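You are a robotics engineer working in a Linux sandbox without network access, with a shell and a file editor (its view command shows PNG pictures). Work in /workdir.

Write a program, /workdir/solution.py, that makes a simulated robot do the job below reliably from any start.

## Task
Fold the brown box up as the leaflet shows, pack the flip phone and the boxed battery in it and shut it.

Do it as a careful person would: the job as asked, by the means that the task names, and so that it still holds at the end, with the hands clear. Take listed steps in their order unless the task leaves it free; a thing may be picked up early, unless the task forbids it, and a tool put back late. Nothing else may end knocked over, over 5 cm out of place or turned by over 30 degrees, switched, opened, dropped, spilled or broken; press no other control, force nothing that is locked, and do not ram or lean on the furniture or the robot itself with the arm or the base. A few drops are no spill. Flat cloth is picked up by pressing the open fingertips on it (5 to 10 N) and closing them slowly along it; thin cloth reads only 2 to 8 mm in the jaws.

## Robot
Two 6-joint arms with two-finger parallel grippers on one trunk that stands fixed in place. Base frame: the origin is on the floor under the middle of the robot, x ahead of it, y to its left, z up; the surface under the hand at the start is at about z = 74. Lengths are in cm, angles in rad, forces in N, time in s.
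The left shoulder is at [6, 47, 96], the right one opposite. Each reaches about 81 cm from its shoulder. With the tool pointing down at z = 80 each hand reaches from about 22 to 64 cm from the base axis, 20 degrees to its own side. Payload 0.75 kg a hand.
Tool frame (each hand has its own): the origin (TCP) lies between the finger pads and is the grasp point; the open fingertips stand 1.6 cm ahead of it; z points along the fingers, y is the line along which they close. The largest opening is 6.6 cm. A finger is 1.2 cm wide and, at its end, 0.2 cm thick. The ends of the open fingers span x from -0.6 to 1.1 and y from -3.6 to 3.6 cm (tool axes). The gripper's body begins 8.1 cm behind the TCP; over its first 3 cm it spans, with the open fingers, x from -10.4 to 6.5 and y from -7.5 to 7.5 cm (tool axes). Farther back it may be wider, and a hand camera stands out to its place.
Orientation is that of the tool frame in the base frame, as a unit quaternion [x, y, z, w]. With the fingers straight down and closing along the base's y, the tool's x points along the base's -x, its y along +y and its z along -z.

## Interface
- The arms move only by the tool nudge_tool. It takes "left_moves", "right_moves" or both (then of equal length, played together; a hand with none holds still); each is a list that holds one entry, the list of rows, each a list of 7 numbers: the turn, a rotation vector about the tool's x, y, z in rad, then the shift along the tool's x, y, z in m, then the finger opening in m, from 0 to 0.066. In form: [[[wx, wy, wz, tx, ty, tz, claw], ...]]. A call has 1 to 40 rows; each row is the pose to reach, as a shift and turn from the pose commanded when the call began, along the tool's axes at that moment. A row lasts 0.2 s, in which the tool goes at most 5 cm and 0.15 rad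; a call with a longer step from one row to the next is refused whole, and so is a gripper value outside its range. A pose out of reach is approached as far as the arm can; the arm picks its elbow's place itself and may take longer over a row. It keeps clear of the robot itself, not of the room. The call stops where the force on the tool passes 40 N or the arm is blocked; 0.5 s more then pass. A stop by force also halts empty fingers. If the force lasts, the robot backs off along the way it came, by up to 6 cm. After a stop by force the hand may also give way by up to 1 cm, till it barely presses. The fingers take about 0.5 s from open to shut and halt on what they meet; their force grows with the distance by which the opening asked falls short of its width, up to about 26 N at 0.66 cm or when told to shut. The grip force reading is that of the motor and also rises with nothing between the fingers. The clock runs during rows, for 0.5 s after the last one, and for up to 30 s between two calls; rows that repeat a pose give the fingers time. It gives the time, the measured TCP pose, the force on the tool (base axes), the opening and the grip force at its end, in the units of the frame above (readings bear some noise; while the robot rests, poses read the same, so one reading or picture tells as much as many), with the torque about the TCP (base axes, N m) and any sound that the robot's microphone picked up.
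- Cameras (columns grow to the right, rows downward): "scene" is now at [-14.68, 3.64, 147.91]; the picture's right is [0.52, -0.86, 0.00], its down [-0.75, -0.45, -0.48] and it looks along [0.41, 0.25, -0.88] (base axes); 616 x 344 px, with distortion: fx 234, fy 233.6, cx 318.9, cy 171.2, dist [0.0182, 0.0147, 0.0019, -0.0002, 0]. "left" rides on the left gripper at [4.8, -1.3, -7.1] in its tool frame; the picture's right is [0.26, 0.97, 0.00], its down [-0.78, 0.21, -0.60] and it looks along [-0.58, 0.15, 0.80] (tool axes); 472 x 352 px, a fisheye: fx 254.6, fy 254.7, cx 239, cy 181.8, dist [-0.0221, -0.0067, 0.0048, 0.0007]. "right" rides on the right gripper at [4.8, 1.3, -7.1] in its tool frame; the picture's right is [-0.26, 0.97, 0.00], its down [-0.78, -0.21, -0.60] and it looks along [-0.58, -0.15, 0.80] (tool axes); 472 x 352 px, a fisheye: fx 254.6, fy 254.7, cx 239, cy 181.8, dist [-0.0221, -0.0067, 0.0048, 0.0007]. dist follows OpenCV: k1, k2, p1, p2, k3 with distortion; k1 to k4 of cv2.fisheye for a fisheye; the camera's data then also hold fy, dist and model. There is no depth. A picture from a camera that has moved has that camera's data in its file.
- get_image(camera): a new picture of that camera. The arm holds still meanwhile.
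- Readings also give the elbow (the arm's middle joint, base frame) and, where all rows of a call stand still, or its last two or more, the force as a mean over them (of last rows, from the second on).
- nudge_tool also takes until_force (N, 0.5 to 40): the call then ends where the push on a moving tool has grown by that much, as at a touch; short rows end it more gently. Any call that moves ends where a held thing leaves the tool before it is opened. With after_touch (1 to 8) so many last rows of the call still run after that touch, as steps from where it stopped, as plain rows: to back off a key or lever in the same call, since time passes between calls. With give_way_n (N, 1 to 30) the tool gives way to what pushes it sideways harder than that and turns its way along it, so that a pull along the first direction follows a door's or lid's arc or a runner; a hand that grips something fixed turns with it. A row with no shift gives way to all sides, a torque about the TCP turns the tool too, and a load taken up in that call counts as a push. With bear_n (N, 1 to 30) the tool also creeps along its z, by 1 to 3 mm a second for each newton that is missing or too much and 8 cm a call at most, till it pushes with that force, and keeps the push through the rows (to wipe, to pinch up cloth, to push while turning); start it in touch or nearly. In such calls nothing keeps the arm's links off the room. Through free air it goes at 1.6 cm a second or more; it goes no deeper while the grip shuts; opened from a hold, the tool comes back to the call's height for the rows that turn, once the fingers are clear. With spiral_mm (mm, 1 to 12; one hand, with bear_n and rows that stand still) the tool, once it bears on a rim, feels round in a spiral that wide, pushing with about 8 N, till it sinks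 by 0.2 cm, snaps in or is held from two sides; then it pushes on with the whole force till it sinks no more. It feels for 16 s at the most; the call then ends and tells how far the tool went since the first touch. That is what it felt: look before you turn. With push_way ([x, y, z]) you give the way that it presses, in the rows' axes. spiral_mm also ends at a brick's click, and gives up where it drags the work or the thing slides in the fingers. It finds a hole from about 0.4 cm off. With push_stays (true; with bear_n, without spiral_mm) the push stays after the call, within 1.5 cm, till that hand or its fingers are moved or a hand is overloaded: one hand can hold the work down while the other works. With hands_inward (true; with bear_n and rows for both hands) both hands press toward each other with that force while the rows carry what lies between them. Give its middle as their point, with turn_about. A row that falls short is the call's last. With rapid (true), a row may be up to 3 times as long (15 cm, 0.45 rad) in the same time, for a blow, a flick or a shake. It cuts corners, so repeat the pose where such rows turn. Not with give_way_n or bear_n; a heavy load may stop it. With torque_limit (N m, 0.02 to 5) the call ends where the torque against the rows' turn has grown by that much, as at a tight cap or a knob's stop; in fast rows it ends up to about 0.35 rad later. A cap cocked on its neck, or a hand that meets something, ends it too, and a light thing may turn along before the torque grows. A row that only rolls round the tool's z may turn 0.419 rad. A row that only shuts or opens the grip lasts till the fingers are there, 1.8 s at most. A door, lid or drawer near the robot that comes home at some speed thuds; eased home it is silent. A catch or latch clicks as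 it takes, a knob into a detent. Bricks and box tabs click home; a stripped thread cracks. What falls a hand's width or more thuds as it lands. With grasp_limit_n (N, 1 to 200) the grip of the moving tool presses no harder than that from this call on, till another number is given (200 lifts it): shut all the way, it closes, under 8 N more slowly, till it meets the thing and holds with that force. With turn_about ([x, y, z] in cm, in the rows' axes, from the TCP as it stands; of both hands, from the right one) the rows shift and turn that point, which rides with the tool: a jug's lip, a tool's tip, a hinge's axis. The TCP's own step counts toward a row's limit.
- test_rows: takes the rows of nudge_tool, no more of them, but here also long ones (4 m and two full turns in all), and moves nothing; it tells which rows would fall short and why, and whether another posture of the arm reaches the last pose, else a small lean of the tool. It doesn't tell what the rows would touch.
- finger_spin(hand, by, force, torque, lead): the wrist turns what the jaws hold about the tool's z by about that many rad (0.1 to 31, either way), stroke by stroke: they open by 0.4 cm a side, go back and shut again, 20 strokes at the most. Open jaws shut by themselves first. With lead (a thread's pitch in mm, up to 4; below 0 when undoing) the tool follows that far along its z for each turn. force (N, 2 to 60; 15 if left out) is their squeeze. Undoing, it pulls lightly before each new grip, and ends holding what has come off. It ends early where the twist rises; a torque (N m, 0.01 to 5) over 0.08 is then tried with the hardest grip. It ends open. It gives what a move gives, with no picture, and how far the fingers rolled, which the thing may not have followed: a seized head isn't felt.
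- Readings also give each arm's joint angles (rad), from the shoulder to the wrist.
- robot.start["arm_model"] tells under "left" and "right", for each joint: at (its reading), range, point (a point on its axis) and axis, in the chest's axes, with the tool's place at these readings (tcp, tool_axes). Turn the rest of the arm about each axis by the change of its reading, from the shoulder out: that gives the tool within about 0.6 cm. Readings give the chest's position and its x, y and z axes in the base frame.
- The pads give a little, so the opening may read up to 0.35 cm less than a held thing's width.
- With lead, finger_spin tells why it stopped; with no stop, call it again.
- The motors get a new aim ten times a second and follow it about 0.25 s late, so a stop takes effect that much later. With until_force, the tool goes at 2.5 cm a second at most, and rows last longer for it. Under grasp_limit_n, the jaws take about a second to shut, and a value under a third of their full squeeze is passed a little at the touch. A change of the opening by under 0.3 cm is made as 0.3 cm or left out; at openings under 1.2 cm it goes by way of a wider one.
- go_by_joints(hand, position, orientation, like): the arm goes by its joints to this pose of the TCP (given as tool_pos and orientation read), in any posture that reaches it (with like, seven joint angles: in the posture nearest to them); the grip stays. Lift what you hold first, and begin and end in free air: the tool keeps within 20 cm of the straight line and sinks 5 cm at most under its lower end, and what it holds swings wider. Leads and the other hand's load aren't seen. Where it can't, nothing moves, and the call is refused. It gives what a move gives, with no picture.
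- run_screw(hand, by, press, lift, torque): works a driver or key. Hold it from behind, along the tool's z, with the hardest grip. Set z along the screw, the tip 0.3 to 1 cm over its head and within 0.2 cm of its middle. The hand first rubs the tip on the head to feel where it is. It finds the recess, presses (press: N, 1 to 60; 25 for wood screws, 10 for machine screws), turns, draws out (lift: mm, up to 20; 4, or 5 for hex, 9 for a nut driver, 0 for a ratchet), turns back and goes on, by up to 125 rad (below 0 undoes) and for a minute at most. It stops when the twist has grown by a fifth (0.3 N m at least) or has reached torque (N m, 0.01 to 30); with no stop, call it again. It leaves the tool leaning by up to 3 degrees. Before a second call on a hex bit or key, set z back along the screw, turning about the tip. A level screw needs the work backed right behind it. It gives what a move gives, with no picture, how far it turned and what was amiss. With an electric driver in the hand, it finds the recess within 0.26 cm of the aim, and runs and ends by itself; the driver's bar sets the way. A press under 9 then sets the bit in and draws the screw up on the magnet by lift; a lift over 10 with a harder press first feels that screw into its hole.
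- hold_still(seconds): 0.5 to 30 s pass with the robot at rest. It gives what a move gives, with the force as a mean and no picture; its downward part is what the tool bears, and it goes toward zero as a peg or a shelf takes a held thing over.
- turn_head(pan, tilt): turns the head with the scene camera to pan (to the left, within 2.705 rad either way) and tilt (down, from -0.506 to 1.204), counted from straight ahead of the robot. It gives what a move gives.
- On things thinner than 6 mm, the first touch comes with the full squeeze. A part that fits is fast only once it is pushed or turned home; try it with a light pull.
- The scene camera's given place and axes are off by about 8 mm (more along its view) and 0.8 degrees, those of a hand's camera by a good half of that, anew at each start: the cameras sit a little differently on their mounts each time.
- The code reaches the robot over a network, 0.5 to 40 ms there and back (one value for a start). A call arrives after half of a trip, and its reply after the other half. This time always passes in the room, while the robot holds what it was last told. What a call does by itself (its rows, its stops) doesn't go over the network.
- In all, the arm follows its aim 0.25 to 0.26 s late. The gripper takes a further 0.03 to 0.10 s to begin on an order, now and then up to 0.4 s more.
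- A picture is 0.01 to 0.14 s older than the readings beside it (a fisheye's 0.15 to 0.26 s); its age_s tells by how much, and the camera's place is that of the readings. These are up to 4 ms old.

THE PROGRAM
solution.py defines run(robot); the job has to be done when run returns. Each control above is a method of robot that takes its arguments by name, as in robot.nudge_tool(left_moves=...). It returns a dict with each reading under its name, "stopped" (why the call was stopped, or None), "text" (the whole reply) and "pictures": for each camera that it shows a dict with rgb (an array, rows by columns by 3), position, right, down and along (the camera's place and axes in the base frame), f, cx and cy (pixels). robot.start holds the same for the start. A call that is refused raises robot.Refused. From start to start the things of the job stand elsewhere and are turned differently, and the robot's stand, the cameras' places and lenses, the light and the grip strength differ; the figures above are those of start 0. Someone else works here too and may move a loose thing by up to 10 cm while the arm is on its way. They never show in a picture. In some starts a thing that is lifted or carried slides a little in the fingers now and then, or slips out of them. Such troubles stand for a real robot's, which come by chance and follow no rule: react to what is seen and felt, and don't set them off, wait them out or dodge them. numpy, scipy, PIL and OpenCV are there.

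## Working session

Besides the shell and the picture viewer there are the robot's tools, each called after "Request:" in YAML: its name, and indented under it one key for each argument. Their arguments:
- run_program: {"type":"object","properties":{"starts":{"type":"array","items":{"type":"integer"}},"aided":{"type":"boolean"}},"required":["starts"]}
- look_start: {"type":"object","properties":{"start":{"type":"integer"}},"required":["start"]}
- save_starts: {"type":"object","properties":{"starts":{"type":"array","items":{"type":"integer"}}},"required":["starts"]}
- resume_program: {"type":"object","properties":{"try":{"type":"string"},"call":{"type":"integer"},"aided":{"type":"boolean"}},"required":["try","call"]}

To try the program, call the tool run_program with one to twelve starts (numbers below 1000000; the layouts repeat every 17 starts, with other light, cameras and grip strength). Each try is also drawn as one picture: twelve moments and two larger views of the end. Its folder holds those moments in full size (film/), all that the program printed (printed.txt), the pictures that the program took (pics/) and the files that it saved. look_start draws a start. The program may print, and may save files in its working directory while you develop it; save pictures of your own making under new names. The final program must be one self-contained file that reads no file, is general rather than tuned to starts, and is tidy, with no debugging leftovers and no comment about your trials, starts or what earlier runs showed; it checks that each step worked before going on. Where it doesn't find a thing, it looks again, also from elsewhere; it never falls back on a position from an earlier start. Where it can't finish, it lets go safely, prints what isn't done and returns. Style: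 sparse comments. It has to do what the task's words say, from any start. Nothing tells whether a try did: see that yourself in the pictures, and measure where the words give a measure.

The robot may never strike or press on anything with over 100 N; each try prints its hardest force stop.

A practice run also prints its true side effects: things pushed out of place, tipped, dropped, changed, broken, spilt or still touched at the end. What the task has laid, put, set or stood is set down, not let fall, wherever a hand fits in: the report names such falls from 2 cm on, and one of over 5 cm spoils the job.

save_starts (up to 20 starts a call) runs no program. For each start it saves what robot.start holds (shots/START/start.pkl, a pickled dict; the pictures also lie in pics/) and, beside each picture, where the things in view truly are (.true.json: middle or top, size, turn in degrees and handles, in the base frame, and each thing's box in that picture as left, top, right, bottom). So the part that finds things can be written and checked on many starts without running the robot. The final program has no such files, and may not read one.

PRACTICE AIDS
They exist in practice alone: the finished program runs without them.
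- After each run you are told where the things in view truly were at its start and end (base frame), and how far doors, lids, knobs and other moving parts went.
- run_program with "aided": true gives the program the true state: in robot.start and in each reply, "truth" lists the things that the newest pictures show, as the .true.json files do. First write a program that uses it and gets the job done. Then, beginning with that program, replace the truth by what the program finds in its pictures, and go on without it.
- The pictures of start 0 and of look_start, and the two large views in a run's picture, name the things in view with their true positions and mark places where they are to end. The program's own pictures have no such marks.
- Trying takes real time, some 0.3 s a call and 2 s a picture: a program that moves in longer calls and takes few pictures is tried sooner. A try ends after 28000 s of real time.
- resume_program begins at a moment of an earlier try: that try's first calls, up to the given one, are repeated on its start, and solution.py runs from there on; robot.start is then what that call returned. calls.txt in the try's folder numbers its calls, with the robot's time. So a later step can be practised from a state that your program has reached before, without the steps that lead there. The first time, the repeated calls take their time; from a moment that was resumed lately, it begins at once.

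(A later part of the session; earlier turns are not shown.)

```bash
cd /workdir && sed -n 420,843p src/d_job.py
```

```text
            self.move_box(HEM_STATION)
            self.hold_down(holder, *spot, OPEN)
            for side, pitch in zip((1, -1), pitches):
                self.fold_ear(worker, end, side, pitch)
            self.let_go(holder)
            self.park(worker)

    # ---- front wall and hem

    def raise_front_wall(self):
        """Pinch the inner wall's edge up a little, slide a finger under it and lift."""
        hand = self.right
        for count in range(6):
            if self.angle('wall top', 'inner wall') < 10.5:
                self.move_box(HEM_STATION, 2)
                self.park(self.left)
                self.bend(hand, 'inner wall', 0, 0, count)

        def lower(place, elevation, gap=OPEN):
            return aim(self.at(place[0], 0, place[1]), slanted(self.U, elevation, 90), gap,
                       tip=fingertip(-self.inner_finger(), gap))

        self.travel(hand, lower((-16.5, 6.5), 50))
        self.hold_down(self.left, 2.2, 0, -1, 48, 2, 18)
        self.approach(hand, lambda: lower((-16.5, 6.5), 50))
        hand.path([lower((-16, 1.3), 33)])
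        hand.settle()
        hand.path([lower((-15.7, 0.15), 33), lower((-14.3, 0.15), 33)], step=0.5, touch=True)
        self.expect('front wall', 42, 15)
        hand.path([lower((-13.7, 0.8), 33), lower((-13, 2), 33), lower((-12.3, 3.2), 35)]
                  + [lower(inner_wall_point(front, 22, 2), 40, 4) for front in (35, 50, 65, 80)],
                  step=0.6, touch=True, hold=2)
        self.rig.wait(4)
        hand.path([lower(inner_wall_point(front, 15, 2), 42, 4) for front in (65, 45, 25)] + [lower((-15, 5), 45)],
                  touch=True, hold=2)
        self.disturb(0.3, 'wall top', 'inner wall')
        self.look(hand)
        if self.angle('front wall') < 30:
            raise Trouble('the front wall did not come up')

    def over_hem(self, gap, lean, z, down, asked=None):
        """The jaws astride the front wall, with the inner finger's tip so high."""
        return aim(self.at(-5.7 + gap * cos(lean), 0, z), slanted(self.U, 90 - lean, 90),
                   gap if asked is None else asked, -UP * down, fingertip(self.inner_finger(), gap))

    def inner_finger(self):
        return np.sign(slanted(self.U, 45, 90)[:, 1] @ self.U)

    def roll_hem(self):
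        hand, U = self.right, self.U

        def finger(place, lean, gap, push=(0, 0)):
            return aim(self.at(place[0], 0, place[1]), slanted(U, 90 - lean, 90), gap, U * push[0] - UP * push[1],
                       fingertip(self.inner_finger(), gap))

        point = inner_wall_point(self.angle('front wall'), self.angle('wall top', 'inner wall'))
        hand.path([finger(point + (-2.5, -0.3), 48, 4), finger(point + (0, -0.3), 48, 4)], touch=True)
        for panel, angle in ('front wall', 75), ('wall top', 55), ('inner wall', 65):
            self.expect(panel, angle, 14)
        for front, fold, gap, push in ((68, 22, 4, (2, 0)), (78, 32, 5, (3, 1)), (84, 45, 6, (3, 2.5)),
                                       (86, 60, 6.2, (2.5, 3.5))):
            hand.path([finger(inner_wall_point(front, fold), 48, gap, push)], step=0.7, touch=True)
        point = inner_wall_point(88, 100)
        hand.path([finger(inner_wall_point(86, 80), 38, 5.6, (1.5, 5)),
                   finger(point, 27, (point[0] + 5.9) / cos(27), (0, 6))], step=0.6, touch=True, grasp_limit_n=200)
        self.left.shift(UP * 0.4, U * 3 + UP * 3.5, U * 10 + UP * 8)
        # the nearly shut jaws slide down over the hem and turn it like a die
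        for stage in ((3, 32, 4.9, 4), (1.9, 35, 5.05, 5), (1.8, 33, 4.5, 10), (1.65, 22, 3.9, 10), (1.5, 8, 3.0, 9),
                      (2.9, -2, 1.2, 3)):
            hand.path([self.over_hem(*stage)], step=0.4, hold=1)

    def seat_hem(self):
        """Clamp the hem, rock it so that the tabs find their slots, and press it home."""
        hand = self.right
        for gap in 2.9, 2.2, 1.6:
            hand.path([self.over_hem(gap, -2, 1.2, 0)], step=0.4, hold=2, touch=True)
        for stage in (-2, 1.2, 0), (-2, 0.8, 20), *((-12, 0.8, 20), (0, 0.8, 20)) * 3, (-12, 0.8, 20), (-2, 1, 0):
            hand.path([self.over_hem(0.92, *stage, 0)], step=0.6, hold=2, touch=True)
        hand.path([self.over_hem(2.5, -2, 1.2, 0)], step=0.6, hold=2, touch=True)
        hand.shift(UP * 5.5, hold=2)
        for panel in 'front wall', 'left side', 'right side', 'left front ear', 'right front ear':
            self.expect(panel, 90, 1.5)
        self.expect('wall top', 88, 2.5)
        self.expect('inner wall', 88, 2.5)
        self.disturb(0.8)
        self.look(hand)

        def tips(z, down=0):
            return aim(self.at(-4.9, 0, 4.43 + z), slanted(self.U, 90), OPEN, -UP * down, TIP)

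        self.approach(hand, lambda: tips(2.5))
        hand.path([tips(1)])
        hand.settle()
        hand.path([tips(0), tips(0, 15), tips(0, 28)], step=0.5, hold=2)
        hand.path([tips(0.5), tips(2.5)], touch=True, hold=2)
        self.disturb(0.3)
        self.look(hand)

    def fold_front(self):
        self.rig.clicks = 0
        self.raise_front_wall()
        self.roll_hem()
        for _ in range(3):
            self.seat_hem()
            if self.rig.clicks >= 2:
                return self.park(self.right)
            self.approach(self.right, lambda: self.over_hem(2.9, -2, 6.5, 0))
        raise Trouble('the tabs did not click home')

    # ---- phone and battery

    def hand_for(self, thing):
        return getattr(self, thing.hand)

    def lookouts(self, hand):
        """Pictures from one place after another."""
        yield self.view()
        self.park(self.right, self.left)
        yield self.view()
        for hand in hand, self.right if hand is self.left else self.left:
            home = PARK[hand.side]
            for x, y in (0, 0), (12, 0), (4, np.sign(10 - home.p[1]) * 20):
                self.travel(hand, home._replace(p=home.p + (x, y, 0)))
                yield self.view(hand)
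            self.park(hand)

    def find(self, thing):
        self.places.pop(thing, None)
        for view in self.lookouts(self.hand_for(thing)):
            place, score = locate_finely(self.tracker, view, thing, (41, 15), (48, 90), TABLE)
            if score > (0.45 if view.hand else 0.33):
                self.places[thing] = place = place._replace(p=np.r_[place.p[:2], self.floor(place.p)])
                return place
        raise Trouble(f'the {thing.name} is not in sight')

    def floor(self, point):
        u, v, _ = self.local(point)
        return TABLE + CARD * (self.tracker.blank.panel_at(u, v) >= 0)

    def grip_axes(self, hand, source, target):
        """Tool axes for taking a thing, and its turn on the way to the target; None if no grip suits."""
        options = []
        for flip in 0, 180:
            spin = wrap(target.heading + flip - source.heading)
            for sense in (1, -1) * int(abs(spin) < 150):
                for lean in 0, 12, -12, 24, -24:
                    R = frame(-UP, sense * heading(source.heading + 90)) @ turn((0, 1, 0), lean)
                    way = [aim(source.p + (target.p - source.p) * f, turn(UP, spin * f) @ R, tip=TIP)
                           for f in np.linspace(0, 1, 5)]
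                    options.append((strain(hand, way) + abs(lean) / 8, R, spin))
        cost, R, spin = min(options, key=lambda option: option[0])
        return (R, spin) if cost < 24 else None

    def pull_out(self, thing, place):
        """Slide a thing that cannot be gripped where it lies toward open table."""
        hand = self.hand_for(thing)
        way = (np.array([38, 40 if hand is self.left else -13, 0]) - place.p) * [1, 1, 0]
        along = heading(place.heading)
        point = place.p + along * np.clip(unit(way) @ along * 4, -1, 1) * (thing.length / 2 - 2) + UP * thing.height
        self.drag(hand, point + UP * TOUCH, unit(way) * min(norm(way), 9), 6)
        self.park(hand)

    def sight(self, thing, place, floor, size=8):
        hand = self.hand_for(thing)
        place, score = locate_finely(self.tracker, self.view(hand), thing, place.p, (size, size), floor)
        if score < 0.45:
            self.places.pop(thing, None)
            raise Trouble(f'the {thing.name} is not where it should be')
        self.places[thing] = place
        return place

    def take(self, thing, target):
        """Grip the thing across its width; gives its place and the turn that it needs."""
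        hand, place = self.hand_for(thing), self.find(thing)
        for _ in range(6):
            grip = self.grip_axes(hand, place, target)
            if grip is None:
                self.pull_out(thing, place)
                place = self.find(thing)
                continue
            (R, spin), first = grip, place
            self.travel(hand, aim(place.p + UP * 7, R, OPEN, tip=TIP))
            near = self.sight(thing, place, place.p[2], 24)
            self.rig.wait(1)
            place = self.sight(thing, near, place.p[2], 24)
            change = wrap(place.heading - first.heading)
            if norm(place.p - near.p) < 0.4 and norm(place.p - first.p) < 2 and abs(change) < 25:
                break
        else:
            raise Trouble(f'the {thing.name} cannot be taken')
        R, spin = turn(UP, change) @ R, spin - change
        boxed = place.p[2] > TABLE and self.angle('front wall') > 60
        gap = min(OPEN, thing.width + (0.9 if boxed else 1.8))
        hand.path([aim(place.p + UP * 5.5 if boxed else place.p + UP * 3, R, gap, tip=TIP)], hold=1)
        hand.settle()
        hand.path([aim(place.p + UP * 0.5, R, gap, tip=TIP)], step=1)
        hand.path([aim(gap=0)], hold=5, touch=True, grasp_limit_n=200)
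        if abs(hand.width() - thing.width) > 0.45:
            raise Trouble(f'the jaws missed the {thing.name}')
        self.held = thing
        return place, spin

    def carry(self, thing, source, goal, spin):
        """Carry low, rising only over the card; ends above the goal."""
        hand, card = self.hand_for(thing), self.card_points()
        R, aims = hand.R, []
        count = int(max(norm(goal - source) / 1.5, abs(spin) / 8)) + 2
        for f in np.linspace(0, 1, count):
            point = source + (goal - source) * f
            near = norm((card - point)[:, :2], axis=1) < thing.length / 2 + 5.5
            point[2] = max([TABLE + 0.3, *card[near, 2]]) + 1.8
            aims.append(aim(point, turn(UP, spin * f) @ R, 0, tip=TIP))
        hand.path(aims, step=1.5, swing=0.1, carry=True, hold=1)
        hand.settle()
        if hand.width() < thing.width - 0.6:
            raise Trouble(f'the {thing.name} slipped out')

    def set_down(self, thing, foot, R):
        hand = self.hand_for(thing)
        hand.path([aim(foot + UP * 0.9, R, 0, tip=TIP), aim(foot + UP * 0.35, R, 0, tip=TIP)], step=0.5, touch=True,
                  carry=True, hold=1)
        hand.path([aim(foot + UP * 0.5, R, thing.width + 0.8, tip=TIP)], touch=True, hold=3)
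        self.held = None
        hand.shift(UP * 6.5)
        hand.path([aim(gap=OPEN)], hold=2)

    def set_aside(self, thing, target):
        place, spin = self.take(thing, target)
        self.carry(thing, place.p, target.p, spin)
        self.set_down(thing, target.p, self.hand_for(thing).R)
        self.sight(thing, target, TABLE)
        self.park(self.hand_for(thing))

    def clear_table(self):
        spot = Place(np.array([51, -13.5, TABLE]), 90)
        if (corners(BATTERY, self.find(BATTERY))[:, :2] * [-1, 1] > [-48, -9.5]).any():
            self.set_aside(BATTERY, spot)
        if corners(PHONE, self.find(PHONE))[:, 1].min() < 35:
            self.set_aside(PHONE, Place(np.array([40, 42, TABLE]), 0))

    def packed(self, thing):
        if thing not in self.places:
            return False
        u, v, _ = self.local(corners(thing, self.places[thing])).T
        return abs(v).max() < 8.1 and -4.2 < u.min() and u.max() < 5.1

    def pack(self, thing, u, v, across, slide):
        hand = self.hand_for(thing)

        def target():
            return Place(self.at(u, v + slide, CARD - TOUCH), self.pose()[2] + across)

        for _ in range(3):
            if self.packed(thing):
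                return self.park(hand)
            place, spin = self.take(thing, target())
            self.carry(thing, place.p, target().p, spin)
            tip = hand.at(TIP)
            place = self.sight(thing, Place(tip, 0), tip[2] - 0.5, 7)
            self.look(hand)
            spin = (target().heading - place.heading + 90) % 180 - 90
            R = turn(UP, spin) @ hand.R
            foot = target().p + turn(UP, spin) @ (tip - place.p) * [1, 1, 0]
            hand.path([aim(np.r_[foot[:2], tip[2]], R, 0, tip=TIP)], step=0.8, carry=True)
            hand.path([aim(foot + UP * 1.4, R, 0, tip=TIP)], step=0.8, carry=True)
            hand.settle()
            self.set_down(thing, foot - self.V * slide, R)
            self.sight(thing, target(), TABLE + CARD)
            self.disturb(0.4)
            self.look(hand)
        raise Trouble(f'the {thing.name} does not lie well in the box')

    def pack_things(self):
        if not any(map(self.packed, (PHONE, BATTERY))):
            self.move_box(LID_STATION)
            self.park(self.left)
        self.pack(BATTERY, 0.4, -4.9, 0, 0.4)
        self.pack(PHONE, 0.3, 2.3, 90, 1.1)

    # ---- lid

    def hold_hem(self):
        hand = self.right

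        def tip(z, forward=0, down=0):
            return aim(self.at(-5.15, 0, 4.55 + z), slanted(self.U, 50, 90), 0, self.U * forward - UP * down, TIP)

        self.approach(hand, lambda: tip(2))
        hand.path([tip(1)])
        hand.settle()
        hand.path([tip(0), tip(0, 0, 12), tip(0, 6, 20)], step=0.6)
        self.disturb(0.2)

    def lift_lid(self):
        """Swing lid and back wall up by a wing, so that they stay off the table."""
        hand = self.left

        def grip(swing, gap, z=0):
            wing = self.angle('right lid wing')
            point = self.axes @ (10.4, -8.63 - 2.8 * cos(wing), 2.8 * sin(wing))
            R = turn(-self.V, 0.35 * swing) @ turn(-self.U, wing - 88) @ frame(-UP, -self.V)
            return aim(self.at(5.65, 0, CARD / 2 + z) + turn(-self.V, swing) @ point, R, gap)

        self.approach(hand, lambda: grip(self.angle('back wall'), 3, 5))
        start = self.angle('back wall')
        hand.path([grip(start, 3, 3.2)])
        hand.settle()
        hand.path([grip(start, 3)], step=1.5)
        hand.path([grip(start, 0)], hold=3, grasp_limit_n=200, touch=True)
        self.expect('back wall', 23, 8)
        hand.path([grip(a, 0) for a in np.linspace(start, 62, 9)[1:]], touch=True)
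        self.rig.wait(4)
        hand.path([grip(a, 0) for a in np.linspace(62, 28, 5)[1:]] + [grip(28, 3)], touch=True, hold=2)
        hand.path([grip(28, 3, 6)], touch=True, hold=2)
        self.disturb(0.2, 'lid')
        self.look(hand)

    def on_lid(self, place, elevation, gap, push=(0, 0)):
        side = np.sign(slanted(-self.U, 45, -90)[2, 1])
        return aim(self.at(place[0], 0, place[1]), slanted(-self.U, elevation, -90), gap,
                   -self.U * push[0] - UP * push[1], fingertip(side, gap))

    def on_flap(self, back, lid, flap, off=0.0, push=(0, 0)):
        u, z = flap_point(back, lid, flap, off)
        return aim(self.at(u, 0, z), slanted(self.U, 50, 90), 0, self.U * push[0] - UP * push[1], TIP)

    def swing_lid(self):
        hand = self.left
        u, z = lid_point(self.angle('back wall'), self.angle('lid'), 10.34)
        self.travel(hand, self.on_lid((u + 4, z + 1), 40, 0))
        z = max(2.3, z - 3.3)
        hand.path([self.on_lid((u + 3, z), 40, 0), self.on_lid((u - 1.6, z), 40, 0)], step=1.5)
        self.expect('back wall', 50, 14)
        self.expect('lid', 35, 14)
        hand.path([self.on_lid(lid_point(back, lid, reach), elevation, gap, (2, 0))
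                   for back, lid, reach, elevation, gap in (
                       (27, 3, 8.5, 38, 0), (38, 6, 8.3, 36, 0), (55, 10, 8, 35, 0), (68, 18, 7.5, 35, 2),
                       (80, 25, 6.5, 35, 3), (90, 27, 6, 38, 5), (90, 40, 5.7, 43, OPEN), (89, 55, 5.5, 50, OPEN))],
                  step=1, hold=1)
        self.right.shift(UP * 0.3, UP - self.U * 5, UP * 7 - self.U * 5)
        hand.path([self.on_lid(lid_point(87, 64, 5.5), 52, OPEN, (0, 3))], step=0.6, hold=1)
        self.expect('back wall', 90, 2.5)
        self.expect('lid', 62, 5)
        self.disturb(0.3)
        self.look(self.right)

    def tuck_flap(self):
        """The right finger bends the flap in behind the front wall while the left hand brings the lid down."""
        left, right = self.left, self.right
        now = self.angle('back wall'), self.angle('lid'), self.angle('lid flap')
        right.path([self.on_flap(*now, 1.5)])
        right.settle()
        right.path([self.on_flap(*now)], step=0.5, touch=True)
        for back, lid, flap, push, counter in ((86, 67, 85, (3, 2), 2), (84, 70, 104, (7, 3), 6),
                                               (84, 76, 102, (7, 3), 6), (85, 82, 97, (7, 3), 6)):
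            self.rig.drive({right: [self.on_flap(back, lid, flap, 0, push)],
                            left: [self.on_lid(lid_point(back, lid - 1, 5.5), 52 + 0.8 * (lid - 64),
                                               OPEN - 0.02 * (lid - 64), (counter, 1))]}, step=0.4, hold=1)
        self.rig.drive({right: [aim(right.p - self.U * u + UP * z, right.R) for u, z in ((1.5, 0.5), (3, 2))],
                        left: [self.on_lid(lid_point(87, 82, 5.5), 66, 6.3, (0, 5))]}, step=0.6, touch=True)
        for force in 8, 16:
            left.path([self.on_lid(lid_point(88, 92, 5.6), 75, 6.4, (0, force))], step=0.4, hold=1)
        self.rig.wait(10)
        left.path([self.on_lid(lid_point(88, 92, 5.6) + (0.3 * z, z), 75, OPEN) for z in (0, 1, 6)], step=0.5,
                  touch=True, hold=2)
        self.expect('back wall', 88, 2.5)
        self.expect('lid', 85, 14)
        self.expect('lid flap', 86, 2)
        self.disturb(0.4)
        self.rig.wait(4)
        self.look(left, right)

    def shut(self):
        self.hold_hem()
        for _ in range(3):
            if self.angle('back wall') < 17:
                self.lift_lid()
        self.swing_lid()
        self.tuck_flap()
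        if self.angle('back wall', 'lid') < 174:
            raise Trouble('the lid does not stay shut')

    # ---- the whole

    def withdraw(self):
        for hand in self.right, self.left:
            hand.sync()
            if lowest(hand.p, hand.R, hand.gap) < self.safe_height():
                hand.path([aim(gap=min(OPEN, hand.width() + 1.2))], hold=2, touch=True)
                hand.shift(UP * 2, UP * 8)
        self.held = None
        self.park(self.right, self.left)

    def steps(self):
        return (('finding the box', self.survey), ('clearing the table', self.clear_table),
                ('folding the sides', self.fold_sides), ('folding the ears', self.fold_ears),
                ('folding the front wall', self.fold_front), ('folding the wings and the flap', self.fold_lid_flaps),
                ('packing', self.pack_things), ('shutting the lid', self.shut))

    def attempt(self, step):
        for tries_left in range(3, -1, -1):
            try:
                return step()
            except Trouble as trouble:
                if not tries_left:
                    raise Failure(str(trouble))
                self.recover()

    def recover(self):
        self.withdraw()
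        self.disturb(1.5)
        self.look()


def run(robot):
    job = Job(robot)
    steps = job.steps()
    for done, (_, step) in enumerate(steps):
        try:
            job.attempt(step)
        except (Failure, Trouble) as reason:
            print(f'Not done: {", ".join(name for name, _ in steps[done:])} ({reason}).')
            break
    job.withdraw()
```

```bash
cd /workdir && cat src/b_vision.py src/c_things.py
```

```text
# ---------------------------------------------------------------- the blank

CARD = 0.28


def mirrored(points):
    return [(u, -v) for u, v in points[::-1]]


def both_halves(points):
    return points + mirrored(points)


def blank_panels():
    """Name: parent, a point of the crease, the way from the crease into the panel, outline."""
    panels = {
        'base': (None, (0, 0), (1, 0), both_halves([(-5.65, 9.15), (5.65, 9.15)])),
        'front wall': ('base', (-5.65, 0), (-1, 0), both_halves([(-9.98, 9.28), (-5.65, 9.28)])),
        'wall top': ('front wall', (-9.98, 0), (-1, 0), both_halves([(-10.62, 8.9), (-9.98, 8.9)])),
        'inner wall': ('wall top', (-10.62, 0), (-1, 0), both_halves(
            [(-14.69, 3.4), (-14.99, 3.45), (-14.99, 6.8), (-14.69, 6.85), (-14.69, 8.62), (-10.62, 8.87)])),
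        'back wall': ('base', (5.65, 0), (1, 0), both_halves([(5.65, 9.13), (9.99, 9.13)])),
        'lid': ('back wall', (9.99, 0), (1, 0), both_halves([(9.99, 8.73), (20.33, 8.73)])),
        'lid flap': ('lid', (20.33, 0), (1, 0), both_halves([(20.33, 8.24), (23.83, 7.06)]))}
    for hand, s in ('left', 1), ('right', -1):
        for name, parent, crease, way, outline in (
                ('side', 'base', (0, 9.15), (0, 1), [(-5.38, 9.15), (-5.38, 13.45), (5.38, 13.45), (5.38, 9.15)]),
                ('front ear', hand + ' side', (-5.38, 11.3), (-1, 0),
                 [(-5.38, 9.42), (-10.87, 9.42), (-10.87, 12.26), (-8.86, 13.26), (-5.38, 13.26)]),
                ('back ear', hand + ' side', (5.38, 11.3), (1, 0),
                 [(5.38, 13.26), (8.38, 13.26), (10.39, 12.26), (10.39, 9.42), (5.38, 9.42)]),
                ('lid wing', 'lid', (15, 8.73), (0, 1),
                 [(10.55, 8.73), (11.3, 10.2), (13.1, 11.62), (14.6, 12.22), (18.3, 12.22), (19.67, 8.73)])):
            panels[f'{hand} {name}'] = (parent, (crease[0], s * crease[1]), (way[0], s * way[1]),
                                        outline if s > 0 else mirrored(outline))
    return panels


class Blank:
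    """The card as a tree of rigid panels, with sample points along its cut edges and creases."""
    GRID, SPACING = 20, 0.45

    def __init__(self):
        panels = blank_panels()
        self.names = list(panels)
        self.parent = np.array([self.names.index(p[0] or 'base') for p in panels.values()])
        self.crease = np.array([(*p[1], 0.0) for p in panels.values()])
        self.axis = np.cross([(*p[2], 0.0) for p in panels.values()], UP)
        self.carries = np.eye(len(panels))
        for k in range(1, len(panels)):
            self.carries[k] += self.carries[self.parent[k]]
        slot = [(-5.21, 3.21), (-4.73, 3.21), (-4.73, 6.87), (-5.21, 6.87)]
        outlines = [(k, k, p[3]) for k, p in enumerate(panels.values())] + [(0, -1, slot), (0, -1, mirrored(slot))]
        self.map = np.full((44 * self.GRID, 32 * self.GRID), -1, np.int16)
        for _, label, outline in outlines:
            corners = ((np.array(outline) + (18, 16)) * self.GRID - 0.5)[:, ::-1]
            cv2.fillPoly(self.map, [np.round(corners * 16).astype(np.int32)], label, shift=4)
        samples = []
        for k, _, outline in outlines:
            for a, b in zip(outline, outline[1:] + outline[:1]):
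                a, b = np.array([*a, 0.0]), np.array([*b, 0.0])
                count, along = int(norm(b - a) / self.SPACING), unit(b - a)
                for f in (np.arange(count) + 1) / (count + 1):
                    point, out = a + f * (b - a), np.cross(UP, along)
                    beyond = self.panel_at(*(point + 0.12 * out)[:2])
                    if beyond < 0 or (k and beyond == self.parent[k]):
                        samples.append((point, along, out, k, beyond < 0))
        self.point, self.along, self.out, self.panel, self.cut = map(np.array, zip(*samples))

    def panel_at(self, u, v):
        row = np.clip((u + 18) * self.GRID, 0, self.map.shape[0] - 1).astype(int)
        return self.map[row, np.clip((v + 16) * self.GRID, 0, self.map.shape[1] - 1).astype(int)]

    def place(self, shape):
        """Poses of the panels for x, y, heading and the crease angles (rad)."""
        R, t = np.empty((len(self.names), 3, 3)), np.empty((len(self.names), 3))
        R[0], t[0] = rot(UP * shape[2]), (shape[0], shape[1], TABLE + CARD / 2)
        for k in range(1, len(R)):
            up = self.parent[k]
            R[k] = R[up] @ rot(self.axis[k] * shape[2 + k])
            t[k] = t[up] + (R[up] - R[k]) @ self.crease[k]
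        return R, t

    def cast(self, R, t, eye, rays):
        """Distance to the first panel on each ray (inf for none) and that panel."""
        origin, rays = np.einsum('kji,kj->ki', R, eye - t)[:, None], rays @ R
        slope = np.where(abs(rays[..., 2]) < 1e-6, 1e-6, rays[..., 2])
        best = np.full(slope.shape, np.inf)
        for z in -CARD / 2, 0, CARD / 2:
            reach = (z - origin[..., 2]) / slope
            label = self.panel_at(origin[..., 0] + reach * rays[..., 0], origin[..., 1] + reach * rays[..., 1])
            best = np.where((label == np.arange(len(R))[:, None]) & (reach > 0), np.minimum(best, reach), best)
        return best.min(0), best.argmin(0)

    def edges(self, R, t, eye, focal):
        """The edges seen from a point: places, directions, outward ways, panels and kinds."""
        own = R[self.panel]
        point, along, out = (np.einsum('nij,nj->ni', own, a) for a in (self.point, self.along, self.out))
        point, face, other = point + t[self.panel], own[:, :, 2], R[self.parent[self.panel], :, 2]
        far = norm(point - eye, axis=1)
        ray = (point - eye) / far[:, None]
        side = np.cross(ray, along)
        broad = norm(side, axis=1) > 0.2
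        side = unit(side + 1e-9) * np.where(dot(side, out) < 0, -1, 1)[:, None]
        lean, bend = dot(face, side), dot(face, other)
        hollow = ~self.cut & (dot(face, ray) < 0) & (dot(other, ray) < 0)
        ridge = ~self.cut & (dot(face, ray) * dot(other, ray) < 0)
        band = self.cut & (dot(out, ray) < -0.1) & (abs(lean) * CARD * focal / far > 1.5)
        across = face * np.sign(lean)[:, None] * CARD / 2
        corner = (face + other) * (CARD / 2 / np.maximum(1 + bend, 0.4))[:, None]
        outer = point + np.where(self.cut[:, None], across, np.where(hollow[:, None], corner, side * CARD / 2))
        pick = np.r_[np.flatnonzero(broad & (self.cut | ridge | hollow & (bend < 0.9))), np.flatnonzero(broad & band)]
        second = np.arange(len(pick)) >= len(pick) - (broad & band).sum()
        point = np.where(second[:, None], (point - across)[pick], outer[pick])
        far, side = far[pick], side[pick]
        aside = side * (2.5 * far / focal)[:, None]
        reach, behind = self.cast(R, t, eye, unit(np.vstack([point - aside, point + aside]) - eye))
        inside, outside, behind = reach[:len(pick)], reach[len(pick):], behind[len(pick):]
        slack = 0.45 + 5 * far / focal
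        kind = np.select([second, np.isinf(outside), band[pick]], [INTO_CUT, OUTLINE, OUT_OF_CUT], SHADE)
        flush = (kind == SHADE) & (abs(dot(R[behind, :, 2], face[pick])) > 0.9)
        seen = (inside > far - slack) & (outside > far - slack) & ~flush
        return point[seen], along[pick][seen], side[seen], self.panel[pick][seen], kind[seen]


OUTLINE, SHADE, INTO_CUT, OUT_OF_CUT, FINGER = range(5)


def dot(a, b):
    return (a * b).sum(-1)


def finger_edges(gap):
    points, alongs, outs = [], [], []
    for s in 1, -1:
        for a, b, count, out in (((0.74, 0.23, 1.6), (1.58, 1.87, -2.4), 16, (1, 1, 0)),
                                 ((0.74, 0, 1.6), (-0.23, 0, 1.6), 5, (0, -1, 1)),
                                 ((-0.23, 0, 1.6), (-1.63, 0.36, -2.4), 16, (-1, -1, 0))):
            a, b = ((np.array(p) + [0, gap / 2, 0]) * [1, s, 1] for p in (a, b))
            points += list(np.linspace(a, b, count + 2)[1:-1])
            alongs += [unit(b - a)] * count
            outs += [np.multiply(out, [1, s, 1])] * count
    return np.array(points), np.array(alongs), np.array(outs)


# ---------------------------------------------------------------- pictures

def ramp(x, low, high):
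    return np.clip((x - low) / (high - low), 0, 1)


def table_cast(rgb):
    """Colour of the light grey that fills much of every picture, as logs of R/G and B/G."""
    pixels = rgb[::3, ::3].reshape(-1, 3) + 8.0
    tint = np.log(pixels[:, ::2] / pixels[:, 1:2])
    grey = (abs(tint[:, 0] - tint[:, 1]) < 0.33) & (pixels.max(1) < 258)
    return np.median(tint[grey & (pixels[:, 1] >= np.percentile(pixels[grey, 1], 60))], 0)


class View:
    """A picture with its colour classes and the arm's reading at that moment."""

    def __init__(self, picture, cast, hand=None):
        self.picture, self.hand, self.focal = picture, hand, picture['f']
        self.eye = np.array(picture['position'], float)
        self.axes = ortho(np.column_stack([picture[k] for k in ('right', 'down', 'along')]))
        if hand:
            p, R = hand.read_pose()
            self.eye, self.axes = R.T @ (self.eye - p), R.T @ self.axes
            self.q, self.way, self.gap = hand.read_joints(), hand.way, hand.width()
        rgb = cv2.GaussianBlur(picture['rgb'].astype(np.float32), (0, 0), 0.6)
        rgb /= np.exp([cast[0], 0, cast[1]]).astype(np.float32)
        level = np.percentile(rgb[..., 1], 85)
        rgb = rgb / level + 0.04
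        red, blue = np.log(rgb[..., 0] / rgb[..., 1]), np.log(rgb[..., 2] / rgb[..., 1])
        light = rgb.mean(2)
        self.brown = ramp(red - blue, 0.14, 0.26) * ramp(-blue, 0.03, 0.1) * ramp(red + blue, 0.45, 0.3)
        self.purple = ramp(np.minimum(red, blue), 0.12, 0.3)
        self.teal = ramp(-red, 0.12, 0.3) * ramp(abs(blue), 0.3, 0.2)
        self.dark = ramp(light, 0.65, 0.45) * (1 - self.brown) * (1 - self.purple) * (1 - self.teal)
        size = 5 if hand else 3
        solid = ((light < 0.45) & (red - blue < 0.25) | (self.purple > 0.5)).astype(np.uint8)
        self.hidden = cv2.dilate(cv2.morphologyEx(solid, cv2.MORPH_OPEN, np.ones((size, size))), np.ones((3, 3)))
        self.layers = np.dstack([rgb, self.brown]).astype(np.float32)
        self.hidden = self.hidden.astype(np.float32)

    def project(self, points, eye, axes):
        x, y, z = np.moveaxis((points - eye) @ axes, -1, 0)
        c, k = self.picture, self.picture['dist']
        if c['model'] == 'fisheye':
            r = np.hypot(x, y) + 1e-12
            angle = np.arctan2(r, z)
            scale = angle * np.polyval([k[3], k[2], k[1], k[0], 1], np.minimum(angle, 1.3) ** 2) / r
            x, y = x * scale, y * scale
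        else:
            a, b = x / np.maximum(z, 1), y / np.maximum(z, 1)
            r2 = np.minimum(a * a + b * b, 4)
            scale = np.polyval([k[4], k[1], k[0], 1], r2)
            x, y = (a * scale + 2 * k[2] * a * b + k[3] * (r2 + 2 * a * a),
                    b * scale + 2 * k[3] * a * b + k[2] * (r2 + 2 * b * b))
        return np.stack([c['f'] * x + c['cx'], c['fy'] * y + c['cy']], -1)

    @staticmethod
    def sample(image, pixels, border=0):
        return cv2.remap(image, pixels.astype(np.float32), None, cv2.INTER_LINEAR, borderValue=border)

    def strengths(self, pixels, normals, kind, reach):
        """Edge strength (1 is a sure edge) at half-pixel steps across each edge, and where it can be seen."""
        steps = np.arange(-int(2 * reach) - 8, int(2 * reach) + 9) / 2
        line = pixels[:, None] + steps[:, None] * normals[:, None]
        aside = normals[:, None, ::-1] * [1.5, -1.5]
        layers = sum(self.sample(self.layers, line + k * aside) for k in (-1, 0, 1)) / 3
        hidden = self.sample(self.hidden, line, 1)

        def at(values, shift):
            return values[:, 8 + shift:values.shape[1] - 8 + shift]

        rgb, brown = layers[..., :3], layers[..., 3]
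        light = np.log(rgb.mean(2) + 0.1)
        rise = at(light, 1) - at(light, -1)
        card = np.maximum(at(brown, -4), at(brown, -8))
        outline = norm(at(rgb, 1) - at(rgb, -1), axis=2) / 0.07 * card * (1 - at(brown, 4))
        inner = card * np.maximum(at(brown, 4), at(brown, 8))
        kind = kind[:, None]
        strength = np.select([kind == OUTLINE, kind == SHADE, kind == INTO_CUT, kind == OUT_OF_CUT],
                             [outline, abs(rise) / 0.06 * inner, -rise / 0.08 * card, rise / 0.08 * inner],
                             rise / 0.2 * at(hidden, -3))
        free = (np.maximum(at(hidden, -4), at(hidden, 4)) < 0.1) | (kind == FINGER)
        return steps[8:-8], np.maximum(strength, 0) * free, free


# ---------------------------------------------------------------- tracking

SHAPE, HEAD = slice(0, 17), slice(17, 23)
ARM = {'left': 23, 'right': 47}
OFFSET, LOCAL, BACKLASH, MOUNT = (np.arange(6) + k for k in (0, 6, 12, 18))
LOCAL_SPREAD = rad([0.15, 0.15, 0.25, 0.35, 0.3, 0.45])

Edges = namedtuple('Edges', 'pixels normals scale panel kind jacobian')


def twists(axes, points):
    return np.hstack([np.cross(points, axes), axes])


def slides(axes):
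    return np.hstack([axes, 0 * axes])


class Tracker:
    """An iterated Kalman filter on picture edges: box pose, creases, camera mounts and joint errors."""

    def __init__(self):
        self.blank = Blank()
        spread = np.r_[2, 2, rad(6), rad([0.3] * 14), [0.7] * 3, rad([0.8] * 3)]
        arm = np.r_[rad([1.5, 0.7, 0.9, 2.5, 2.5, 3]), LOCAL_SPREAD, rad([0.1, 0.08, 0.1, 0.2, 0.15, 0.35]),
                    [0.5] * 3, rad([0.35] * 3)]
        self.P = np.diag(np.r_[spread, arm, arm] ** 2)
        self.x = np.zeros(len(self.P))
        for first in ARM.values():
            self.x[first + BACKLASH] = rad([0.2, 0.12, 0.18, 0.35, 0.15, 0.85])
        self.last_joints, self.finger_looks = {}, {'left': 0, 'right': 0}

    def index(self, panel):
        return 2 + self.blank.names.index(panel)

    def assume(self, index, value, spread):
        self.x[index] = value
        self.P[index, :] = self.P[:, index] = 0
        self.P[index, index] = np.square(spread)

    def loosen(self, index, spread):
        self.P[index, index] += np.square(spread)

    def arm_errors(self, side, x=None):
        x = self.x if x is None else x
        return x[ARM[side] + OFFSET] + x[ARM[side] + LOCAL], x[ARM[side] + BACKLASH]

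    def arm_moved(self, view):
        side = view.hand.side
        kept = 0.85 * np.exp(-norm(view.q - self.last_joints.get(side, view.q)) ** 2)
        index = ARM[side] + LOCAL
        self.x[index] *= kept
        self.P[index, :] *= kept
        self.P[:, index] *= kept
        self.loosen(index, LOCAL_SPREAD * np.sqrt(1 - kept ** 2))
        self.last_joints[side] = view.q

    def camera(self, view, x):
        """The camera's place and axes, how each state moves it, and the tool's pose."""
        moves = np.zeros((len(x), 6))
        if not view.hand:
            eye, axes = view.eye + x[HEAD][:3], rot(x[HEAD][3:]) @ view.axes
            moves[HEAD] = np.vstack([slides(np.eye(3)), twists(np.eye(3), eye)])
            return eye, axes, moves, None
        first = ARM[view.hand.side]
        offset, backlash = self.arm_errors(view.hand.side, x)
        p, R, points, joint_axes = view.hand.chain.forward(view.q + offset - backlash * view.way)
        mount = x[first + MOUNT]
        eye = p + R @ (view.eye + mount[:3])
        moves[first + OFFSET] = moves[first + LOCAL] = twists(joint_axes, points)
        moves[first + BACKLASH] = -moves[first + OFFSET] * view.way[:, None]
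        moves[first + MOUNT] = np.vstack([slides(R.T), twists(R.T, eye)])
        return eye, R @ rot(mount[3:]) @ view.axes, moves, (p, R)

    def edges(self, view, x, fingers=False):
        eye, axes, moves, tool = self.camera(view, x)
        blank = self.blank
        R, t = blank.place(x[SHAPE])
        if fingers:
            point, along, out = (a @ tool[1].T for a in finger_edges(view.gap))
            point, panel, kind = point + tool[0], np.zeros(len(point), int), np.full(len(point), FINGER)
            side = unit(np.cross(point - eye, along))
            side *= np.sign(dot(side, out))[:, None]
            moves[np.setdiff1d(np.arange(len(x)), ARM[view.hand.side] + MOUNT)] = 0
        else:
            point, along, side, panel, kind = blank.edges(R, t, eye, view.focal)
        pixels = view.project(point, eye, axes)
        normals = unit(view.project(point + 0.01 * along, eye, axes) - pixels)[:, ::-1] * [1, -1]
        scale = dot(view.project(point + 0.01 * side, eye, axes) - pixels, normals) / 0.01
        normals, scale = normals * np.sign(scale)[:, None], abs(scale)
        wrench = np.hstack([side, np.cross(point, side)]) * scale[:, None]
        jacobian = -wrench @ moves.T
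        if not fingers:
            creases = twists(np.einsum('kij,kj->ki', R, blank.axis), np.einsum('kij,kj->ki', R, blank.crease) + t)
            jacobian[:, :3] = wrench @ np.vstack([slides(np.eye(3)[:2]), twists(UP, t[0])]).T
            jacobian[:, 3:17] = (wrench @ creases.T * blank.carries[panel])[:, 1:]
        inside = ((pixels > 3) & (pixels < np.array(view.hidden.shape[::-1]) - 4)).all(1)
        return Edges(*(a[inside] for a in (pixels, normals, scale, panel, kind, jacobian)))

    def measure(self, view, x, reach, skip, fingers=False):
        """Rows of a weighted least-squares problem from the edges found within so many pixels."""
        e = self.edges(view, x, fingers)
        use = ~skip[e.panel] & ((e.kind == OUTLINE) | (e.kind == FINGER) | (reach <= 4))
        if not use.any():
            return np.zeros((0, len(x))), np.zeros(0)
        e = Edges(*(a[use] for a in e))
        steps, strength, free = view.strengths(e.pixels, e.normals, e.kind, reach)
        best = (np.sqrt(strength) * np.exp(-0.5 * (steps / reach) ** 2)).argmax(1)
        near = abs(steps - steps[best, None]) < 1.6
        peak = (strength * near).max(1)
        shares = np.maximum(strength - 0.6 * peak[:, None], 0) * near + 1e-9
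        miss = dot(shares, steps) / shares.sum(1)
        found = (peak > 0.6) & (abs(miss) < reach - 0.5) & (free.mean(1) > 0.6)
        spread = np.hypot(0.3, np.select([fingers, e.kind == OUTLINE], [0.01, 0.04], 0.08) * e.scale)
        weight = np.sqrt(0.15 / (1 + (miss / np.maximum(1.5 * spread, reach / 4)) ** 2)) / np.hypot(spread, reach / 8)
        return (e.jacobian * weight[:, None])[found], (miss * weight)[found]

    def refine(self, views, x, reaches, skip):
        prior = np.linalg.inv(self.P)
        for reach in reaches:
            rows = [self.measure(v, x, reach if v.hand else min(reach, max(2.5, reach / 3)), skip) for v in views]
            rows += [self.measure(v, x, reach, skip, True) for v in views
                     if v.hand and v.gap > 6 and self.finger_looks[v.hand.side] < 4]
            J, miss = (np.concatenate(a) for a in zip(*rows))
            information = prior + J.T @ J
            x = x + np.linalg.solve(information, J.T @ miss - prior @ (x - self.x))
        return x, np.linalg.inv(information)

    def support(self, view, x):
        """For each edge that should show: its panel, its kind and how well the picture bears it out (0 to 1)."""
        e = self.edges(view, x)
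        if not len(e.kind):
            return e.panel, e.kind, np.zeros(0)
        steps, strength, free = view.strengths(e.pixels, e.normals, e.kind, 3)
        slack = np.hypot(1.0, 0.07 * e.scale)[:, None]
        fit = (np.minimum(strength, 1) * np.exp(-0.5 * (steps / slack) ** 2)).max(1)
        seen = free[:, 4:-4].all(1)
        return e.panel[seen], e.kind[seen], fit[seen]

    def evidence(self, views, x, skip):
        total = 0
        for view in views:
            panel, kind, fit = self.support(view, x)
            total += np.where(kind == OUTLINE, fit - 0.5, 0.5 * (fit - 0.4)) @ ~skip[panel] * (1 if view.hand else 0.4)
        return total

    def sweep(self, views, x, index, skip):
        spread = np.sqrt(self.P[index, index])
        angles = self.x[index] + np.arange(-3 * spread, 3 * spread, rad(2.5))
        scores = []
        for angle in angles[angles > rad(-14)]:
            x[index] = angle
            scores.append((self.evidence(views, x, skip) - ((angle - self.x[index]) / spread) ** 2, angle))
        x[index] = max(scores)[1]

    def fit(self, views):
        """The new state, its covariance and the share of the outline that fits."""
        loose = np.sqrt(np.diag(self.P))[2:17] > rad(3)
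        loose[0] = False
        skip = self.blank.carries @ loose > 0
        reach = 4
        for view in views:
            e = self.edges(view, self.x)
            J = e.jacobian[~skip[e.panel]]
            if len(J):
                reach = max(reach, 2.5 * np.sqrt(np.median(dot(J @ self.P, J))) * (1 if view.hand else 3))
        reach = min(reach, 40)
        x, P = self.refine(views, self.x, [*np.geomspace(reach, 4, int(3 * np.log(reach / 4)) + 2), 3], skip)
        for k in list(np.flatnonzero(loose)) * min(loose.sum(), 2):
            loose[k] = False
            self.sweep(views, x, 2 + k, self.blank.carries @ loose > 0)
        x, P = self.refine(views, x, [4, 3, 2.5], np.zeros_like(skip))
        shares = []
        for view in views:
            _, kind, fit = self.support(view, x)
            fit = fit[kind == OUTLINE]
            shares.append(fit.mean() if len(fit) >= 12 else np.nan)
        return x, (P + P.T) / 2, shares

    def accept(self, views, x, P):
        self.x, self.P = x, P
        for view in views:
            if view.hand:
                self.finger_looks[view.hand.side] += view.gap > 6

    def top_view(self, view, image, centre, size, height, per_cm):
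        """The image as it lies on a level plane; rows run along x and columns along y."""
        x, y = (np.arange(-s / 2, s / 2, 1 / per_cm) + c for c, s in zip(centre, size))
        points = np.stack([*np.meshgrid(x, y, indexing='ij'), np.full((len(x), len(y)), height)], -1)
        return view.sample(image, view.project(points, *self.camera(view, self.x)[:2])), points

    def search(self, view):
        """Find the box anywhere on the table by its brown outline. Gives x, y, heading and the share that fits."""
        seen = 1 - view.hidden
        brown, points = self.top_view(view, view.brown * seen, (40, 15), (110, 140), TABLE, 2)
        bare = self.top_view(view, (1 - view.brown) * seen, (40, 15), (110, 140), TABLE, 2)[0]
        eye, middle = self.camera(view, self.x)[0], points[110, 140]
        patch = points[110 - 56:110 + 57, 140 - 56:140 + 57]
        rays, shape, best = unit(patch - eye).reshape(-1, 3), self.x[SHAPE].copy(), (-np.inf,)
        for angle in np.arange(-90, 180, 4):
            shape[:3] = *middle[:2], rad(angle)
            mask = np.isfinite(self.blank.cast(*self.blank.place(shape), eye, rays)[0])
            mask = mask.reshape(patch.shape[:2]).astype(np.float32)
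            ring = cv2.dilate(mask, np.ones((9, 9))) - mask
            score = (cv2.matchTemplate(brown - 2 * bare, mask, cv2.TM_CCORR)
                     - 2 * cv2.matchTemplate(brown, ring, cv2.TM_CCORR)) / mask.sum()
            i, j = np.unravel_index(score.argmax(), score.shape)
            best = max(best, (score[i, j], *points[i + 56, j + 56, :2], rad(angle)))
        return np.array(best[1:]), best[0]


# ---------------------------------------------------------------- the things to pack

Thing = namedtuple('Thing', 'name hand length width height marks')
Place = namedtuple('Place', 'p heading')

# marks on the top face: colour class, weight, and the rectangle along and across the thing
PHONE = Thing('flip phone', 'left', 10.2, 5.1, 1.8, (
    ('purple', -0.3, -6.1, 6.1, 3.5), ('purple', 1, -5.0, 5.1, 2.5), ('purple', -1, -2.85, 0.35, 1.45),
    ('dark', 1, -2.85, 0.35, 1.45)))
BATTERY = Thing('boxed battery', 'right', 7.0, 4.2, 1.6, (
    ('teal', -0.6, -3.5, 4.5, 3.1), ('teal', 1, 2.1, 3.5, 2.1),
    ('dark', -0.4, -1.6, 2.0, 1.7), ('dark', 1, -0.95, 1.3, 0.9)))


def corners(thing, place, margin=0.0):
    along, across = heading(place.heading), heading(place.heading + 90)
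    return np.array([place.p + along * a * (thing.length / 2 + margin) + across * b * (thing.width / 2 + margin)
                     + UP * z for a in (-1, 1) for b in (-1, 1) for z in (0, thing.height)])


def stencils(thing, angle, per_cm):
    half = int((thing.length / 2 + 2) * per_cm)
    x, y = np.mgrid[-half:half + 1, -half:half + 1] / per_cm
    along, across = x * cos(angle) + y * sin(angle), y * cos(angle) - x * sin(angle)
    layers = {}
    for colour, weight, a, b, side in thing.marks:
        depth = np.minimum(np.minimum(along - a, b - along), side - abs(across))
        cover = ramp(depth * per_cm, -0.5, 0.5)
        layers[colour] = (layers.get(colour, 0) * (1 - cover) + weight * cover).astype(np.float32)
    return layers


def locate(tracker, view, thing, centre, size, floor, headings, per_cm):
    """Best match of the thing's top face in a level window: its place and a score of up to 1."""
    count, blobs = cv2.connectedComponents((view.dark > 0.5).astype(np.uint8))
    fingers = np.isin(blobs, blobs[-1][blobs[-1] > 0]) if view.hand else np.zeros(blobs.shape, bool)
    clear = 1 - cv2.dilate(fingers.astype(np.float32), np.ones((5, 5)))
    size = np.add(size, thing.length + 4)
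    layers = {}
    for colour in {mark[0] for mark in thing.marks}:
        layers[colour], points = tracker.top_view(view, getattr(view, colour) * clear, centre, size,
                                                  floor + thing.height, per_cm)
    best = (-np.inf,)
    for angle in headings:
        masks = stencils(thing, angle, per_cm)
        scores = [cv2.matchTemplate(layers[c], m, cv2.TM_CCORR) / m[m > 0].sum() for c, m in masks.items()]
        score = (sum(scores) + np.minimum(*scores)) / 3
        i, j = np.unravel_index(score.argmax(), score.shape)
        half = (len(points) - len(score)) // 2
        best = max(best, (score[i, j], *points[i + half, j + half, :2], angle))
    return Place(np.array([best[1], best[2], floor]), best[3]), best[0]


def locate_finely(tracker, view, thing, centre, size, floor):
    place, _ = locate(tracker, view, thing, centre, size, floor, range(0, 360, 10), 3)
    return locate(tracker, view, thing, place.p, (1.6, 1.6), floor, place.heading + np.arange(-10, 11, 2), 8)
```

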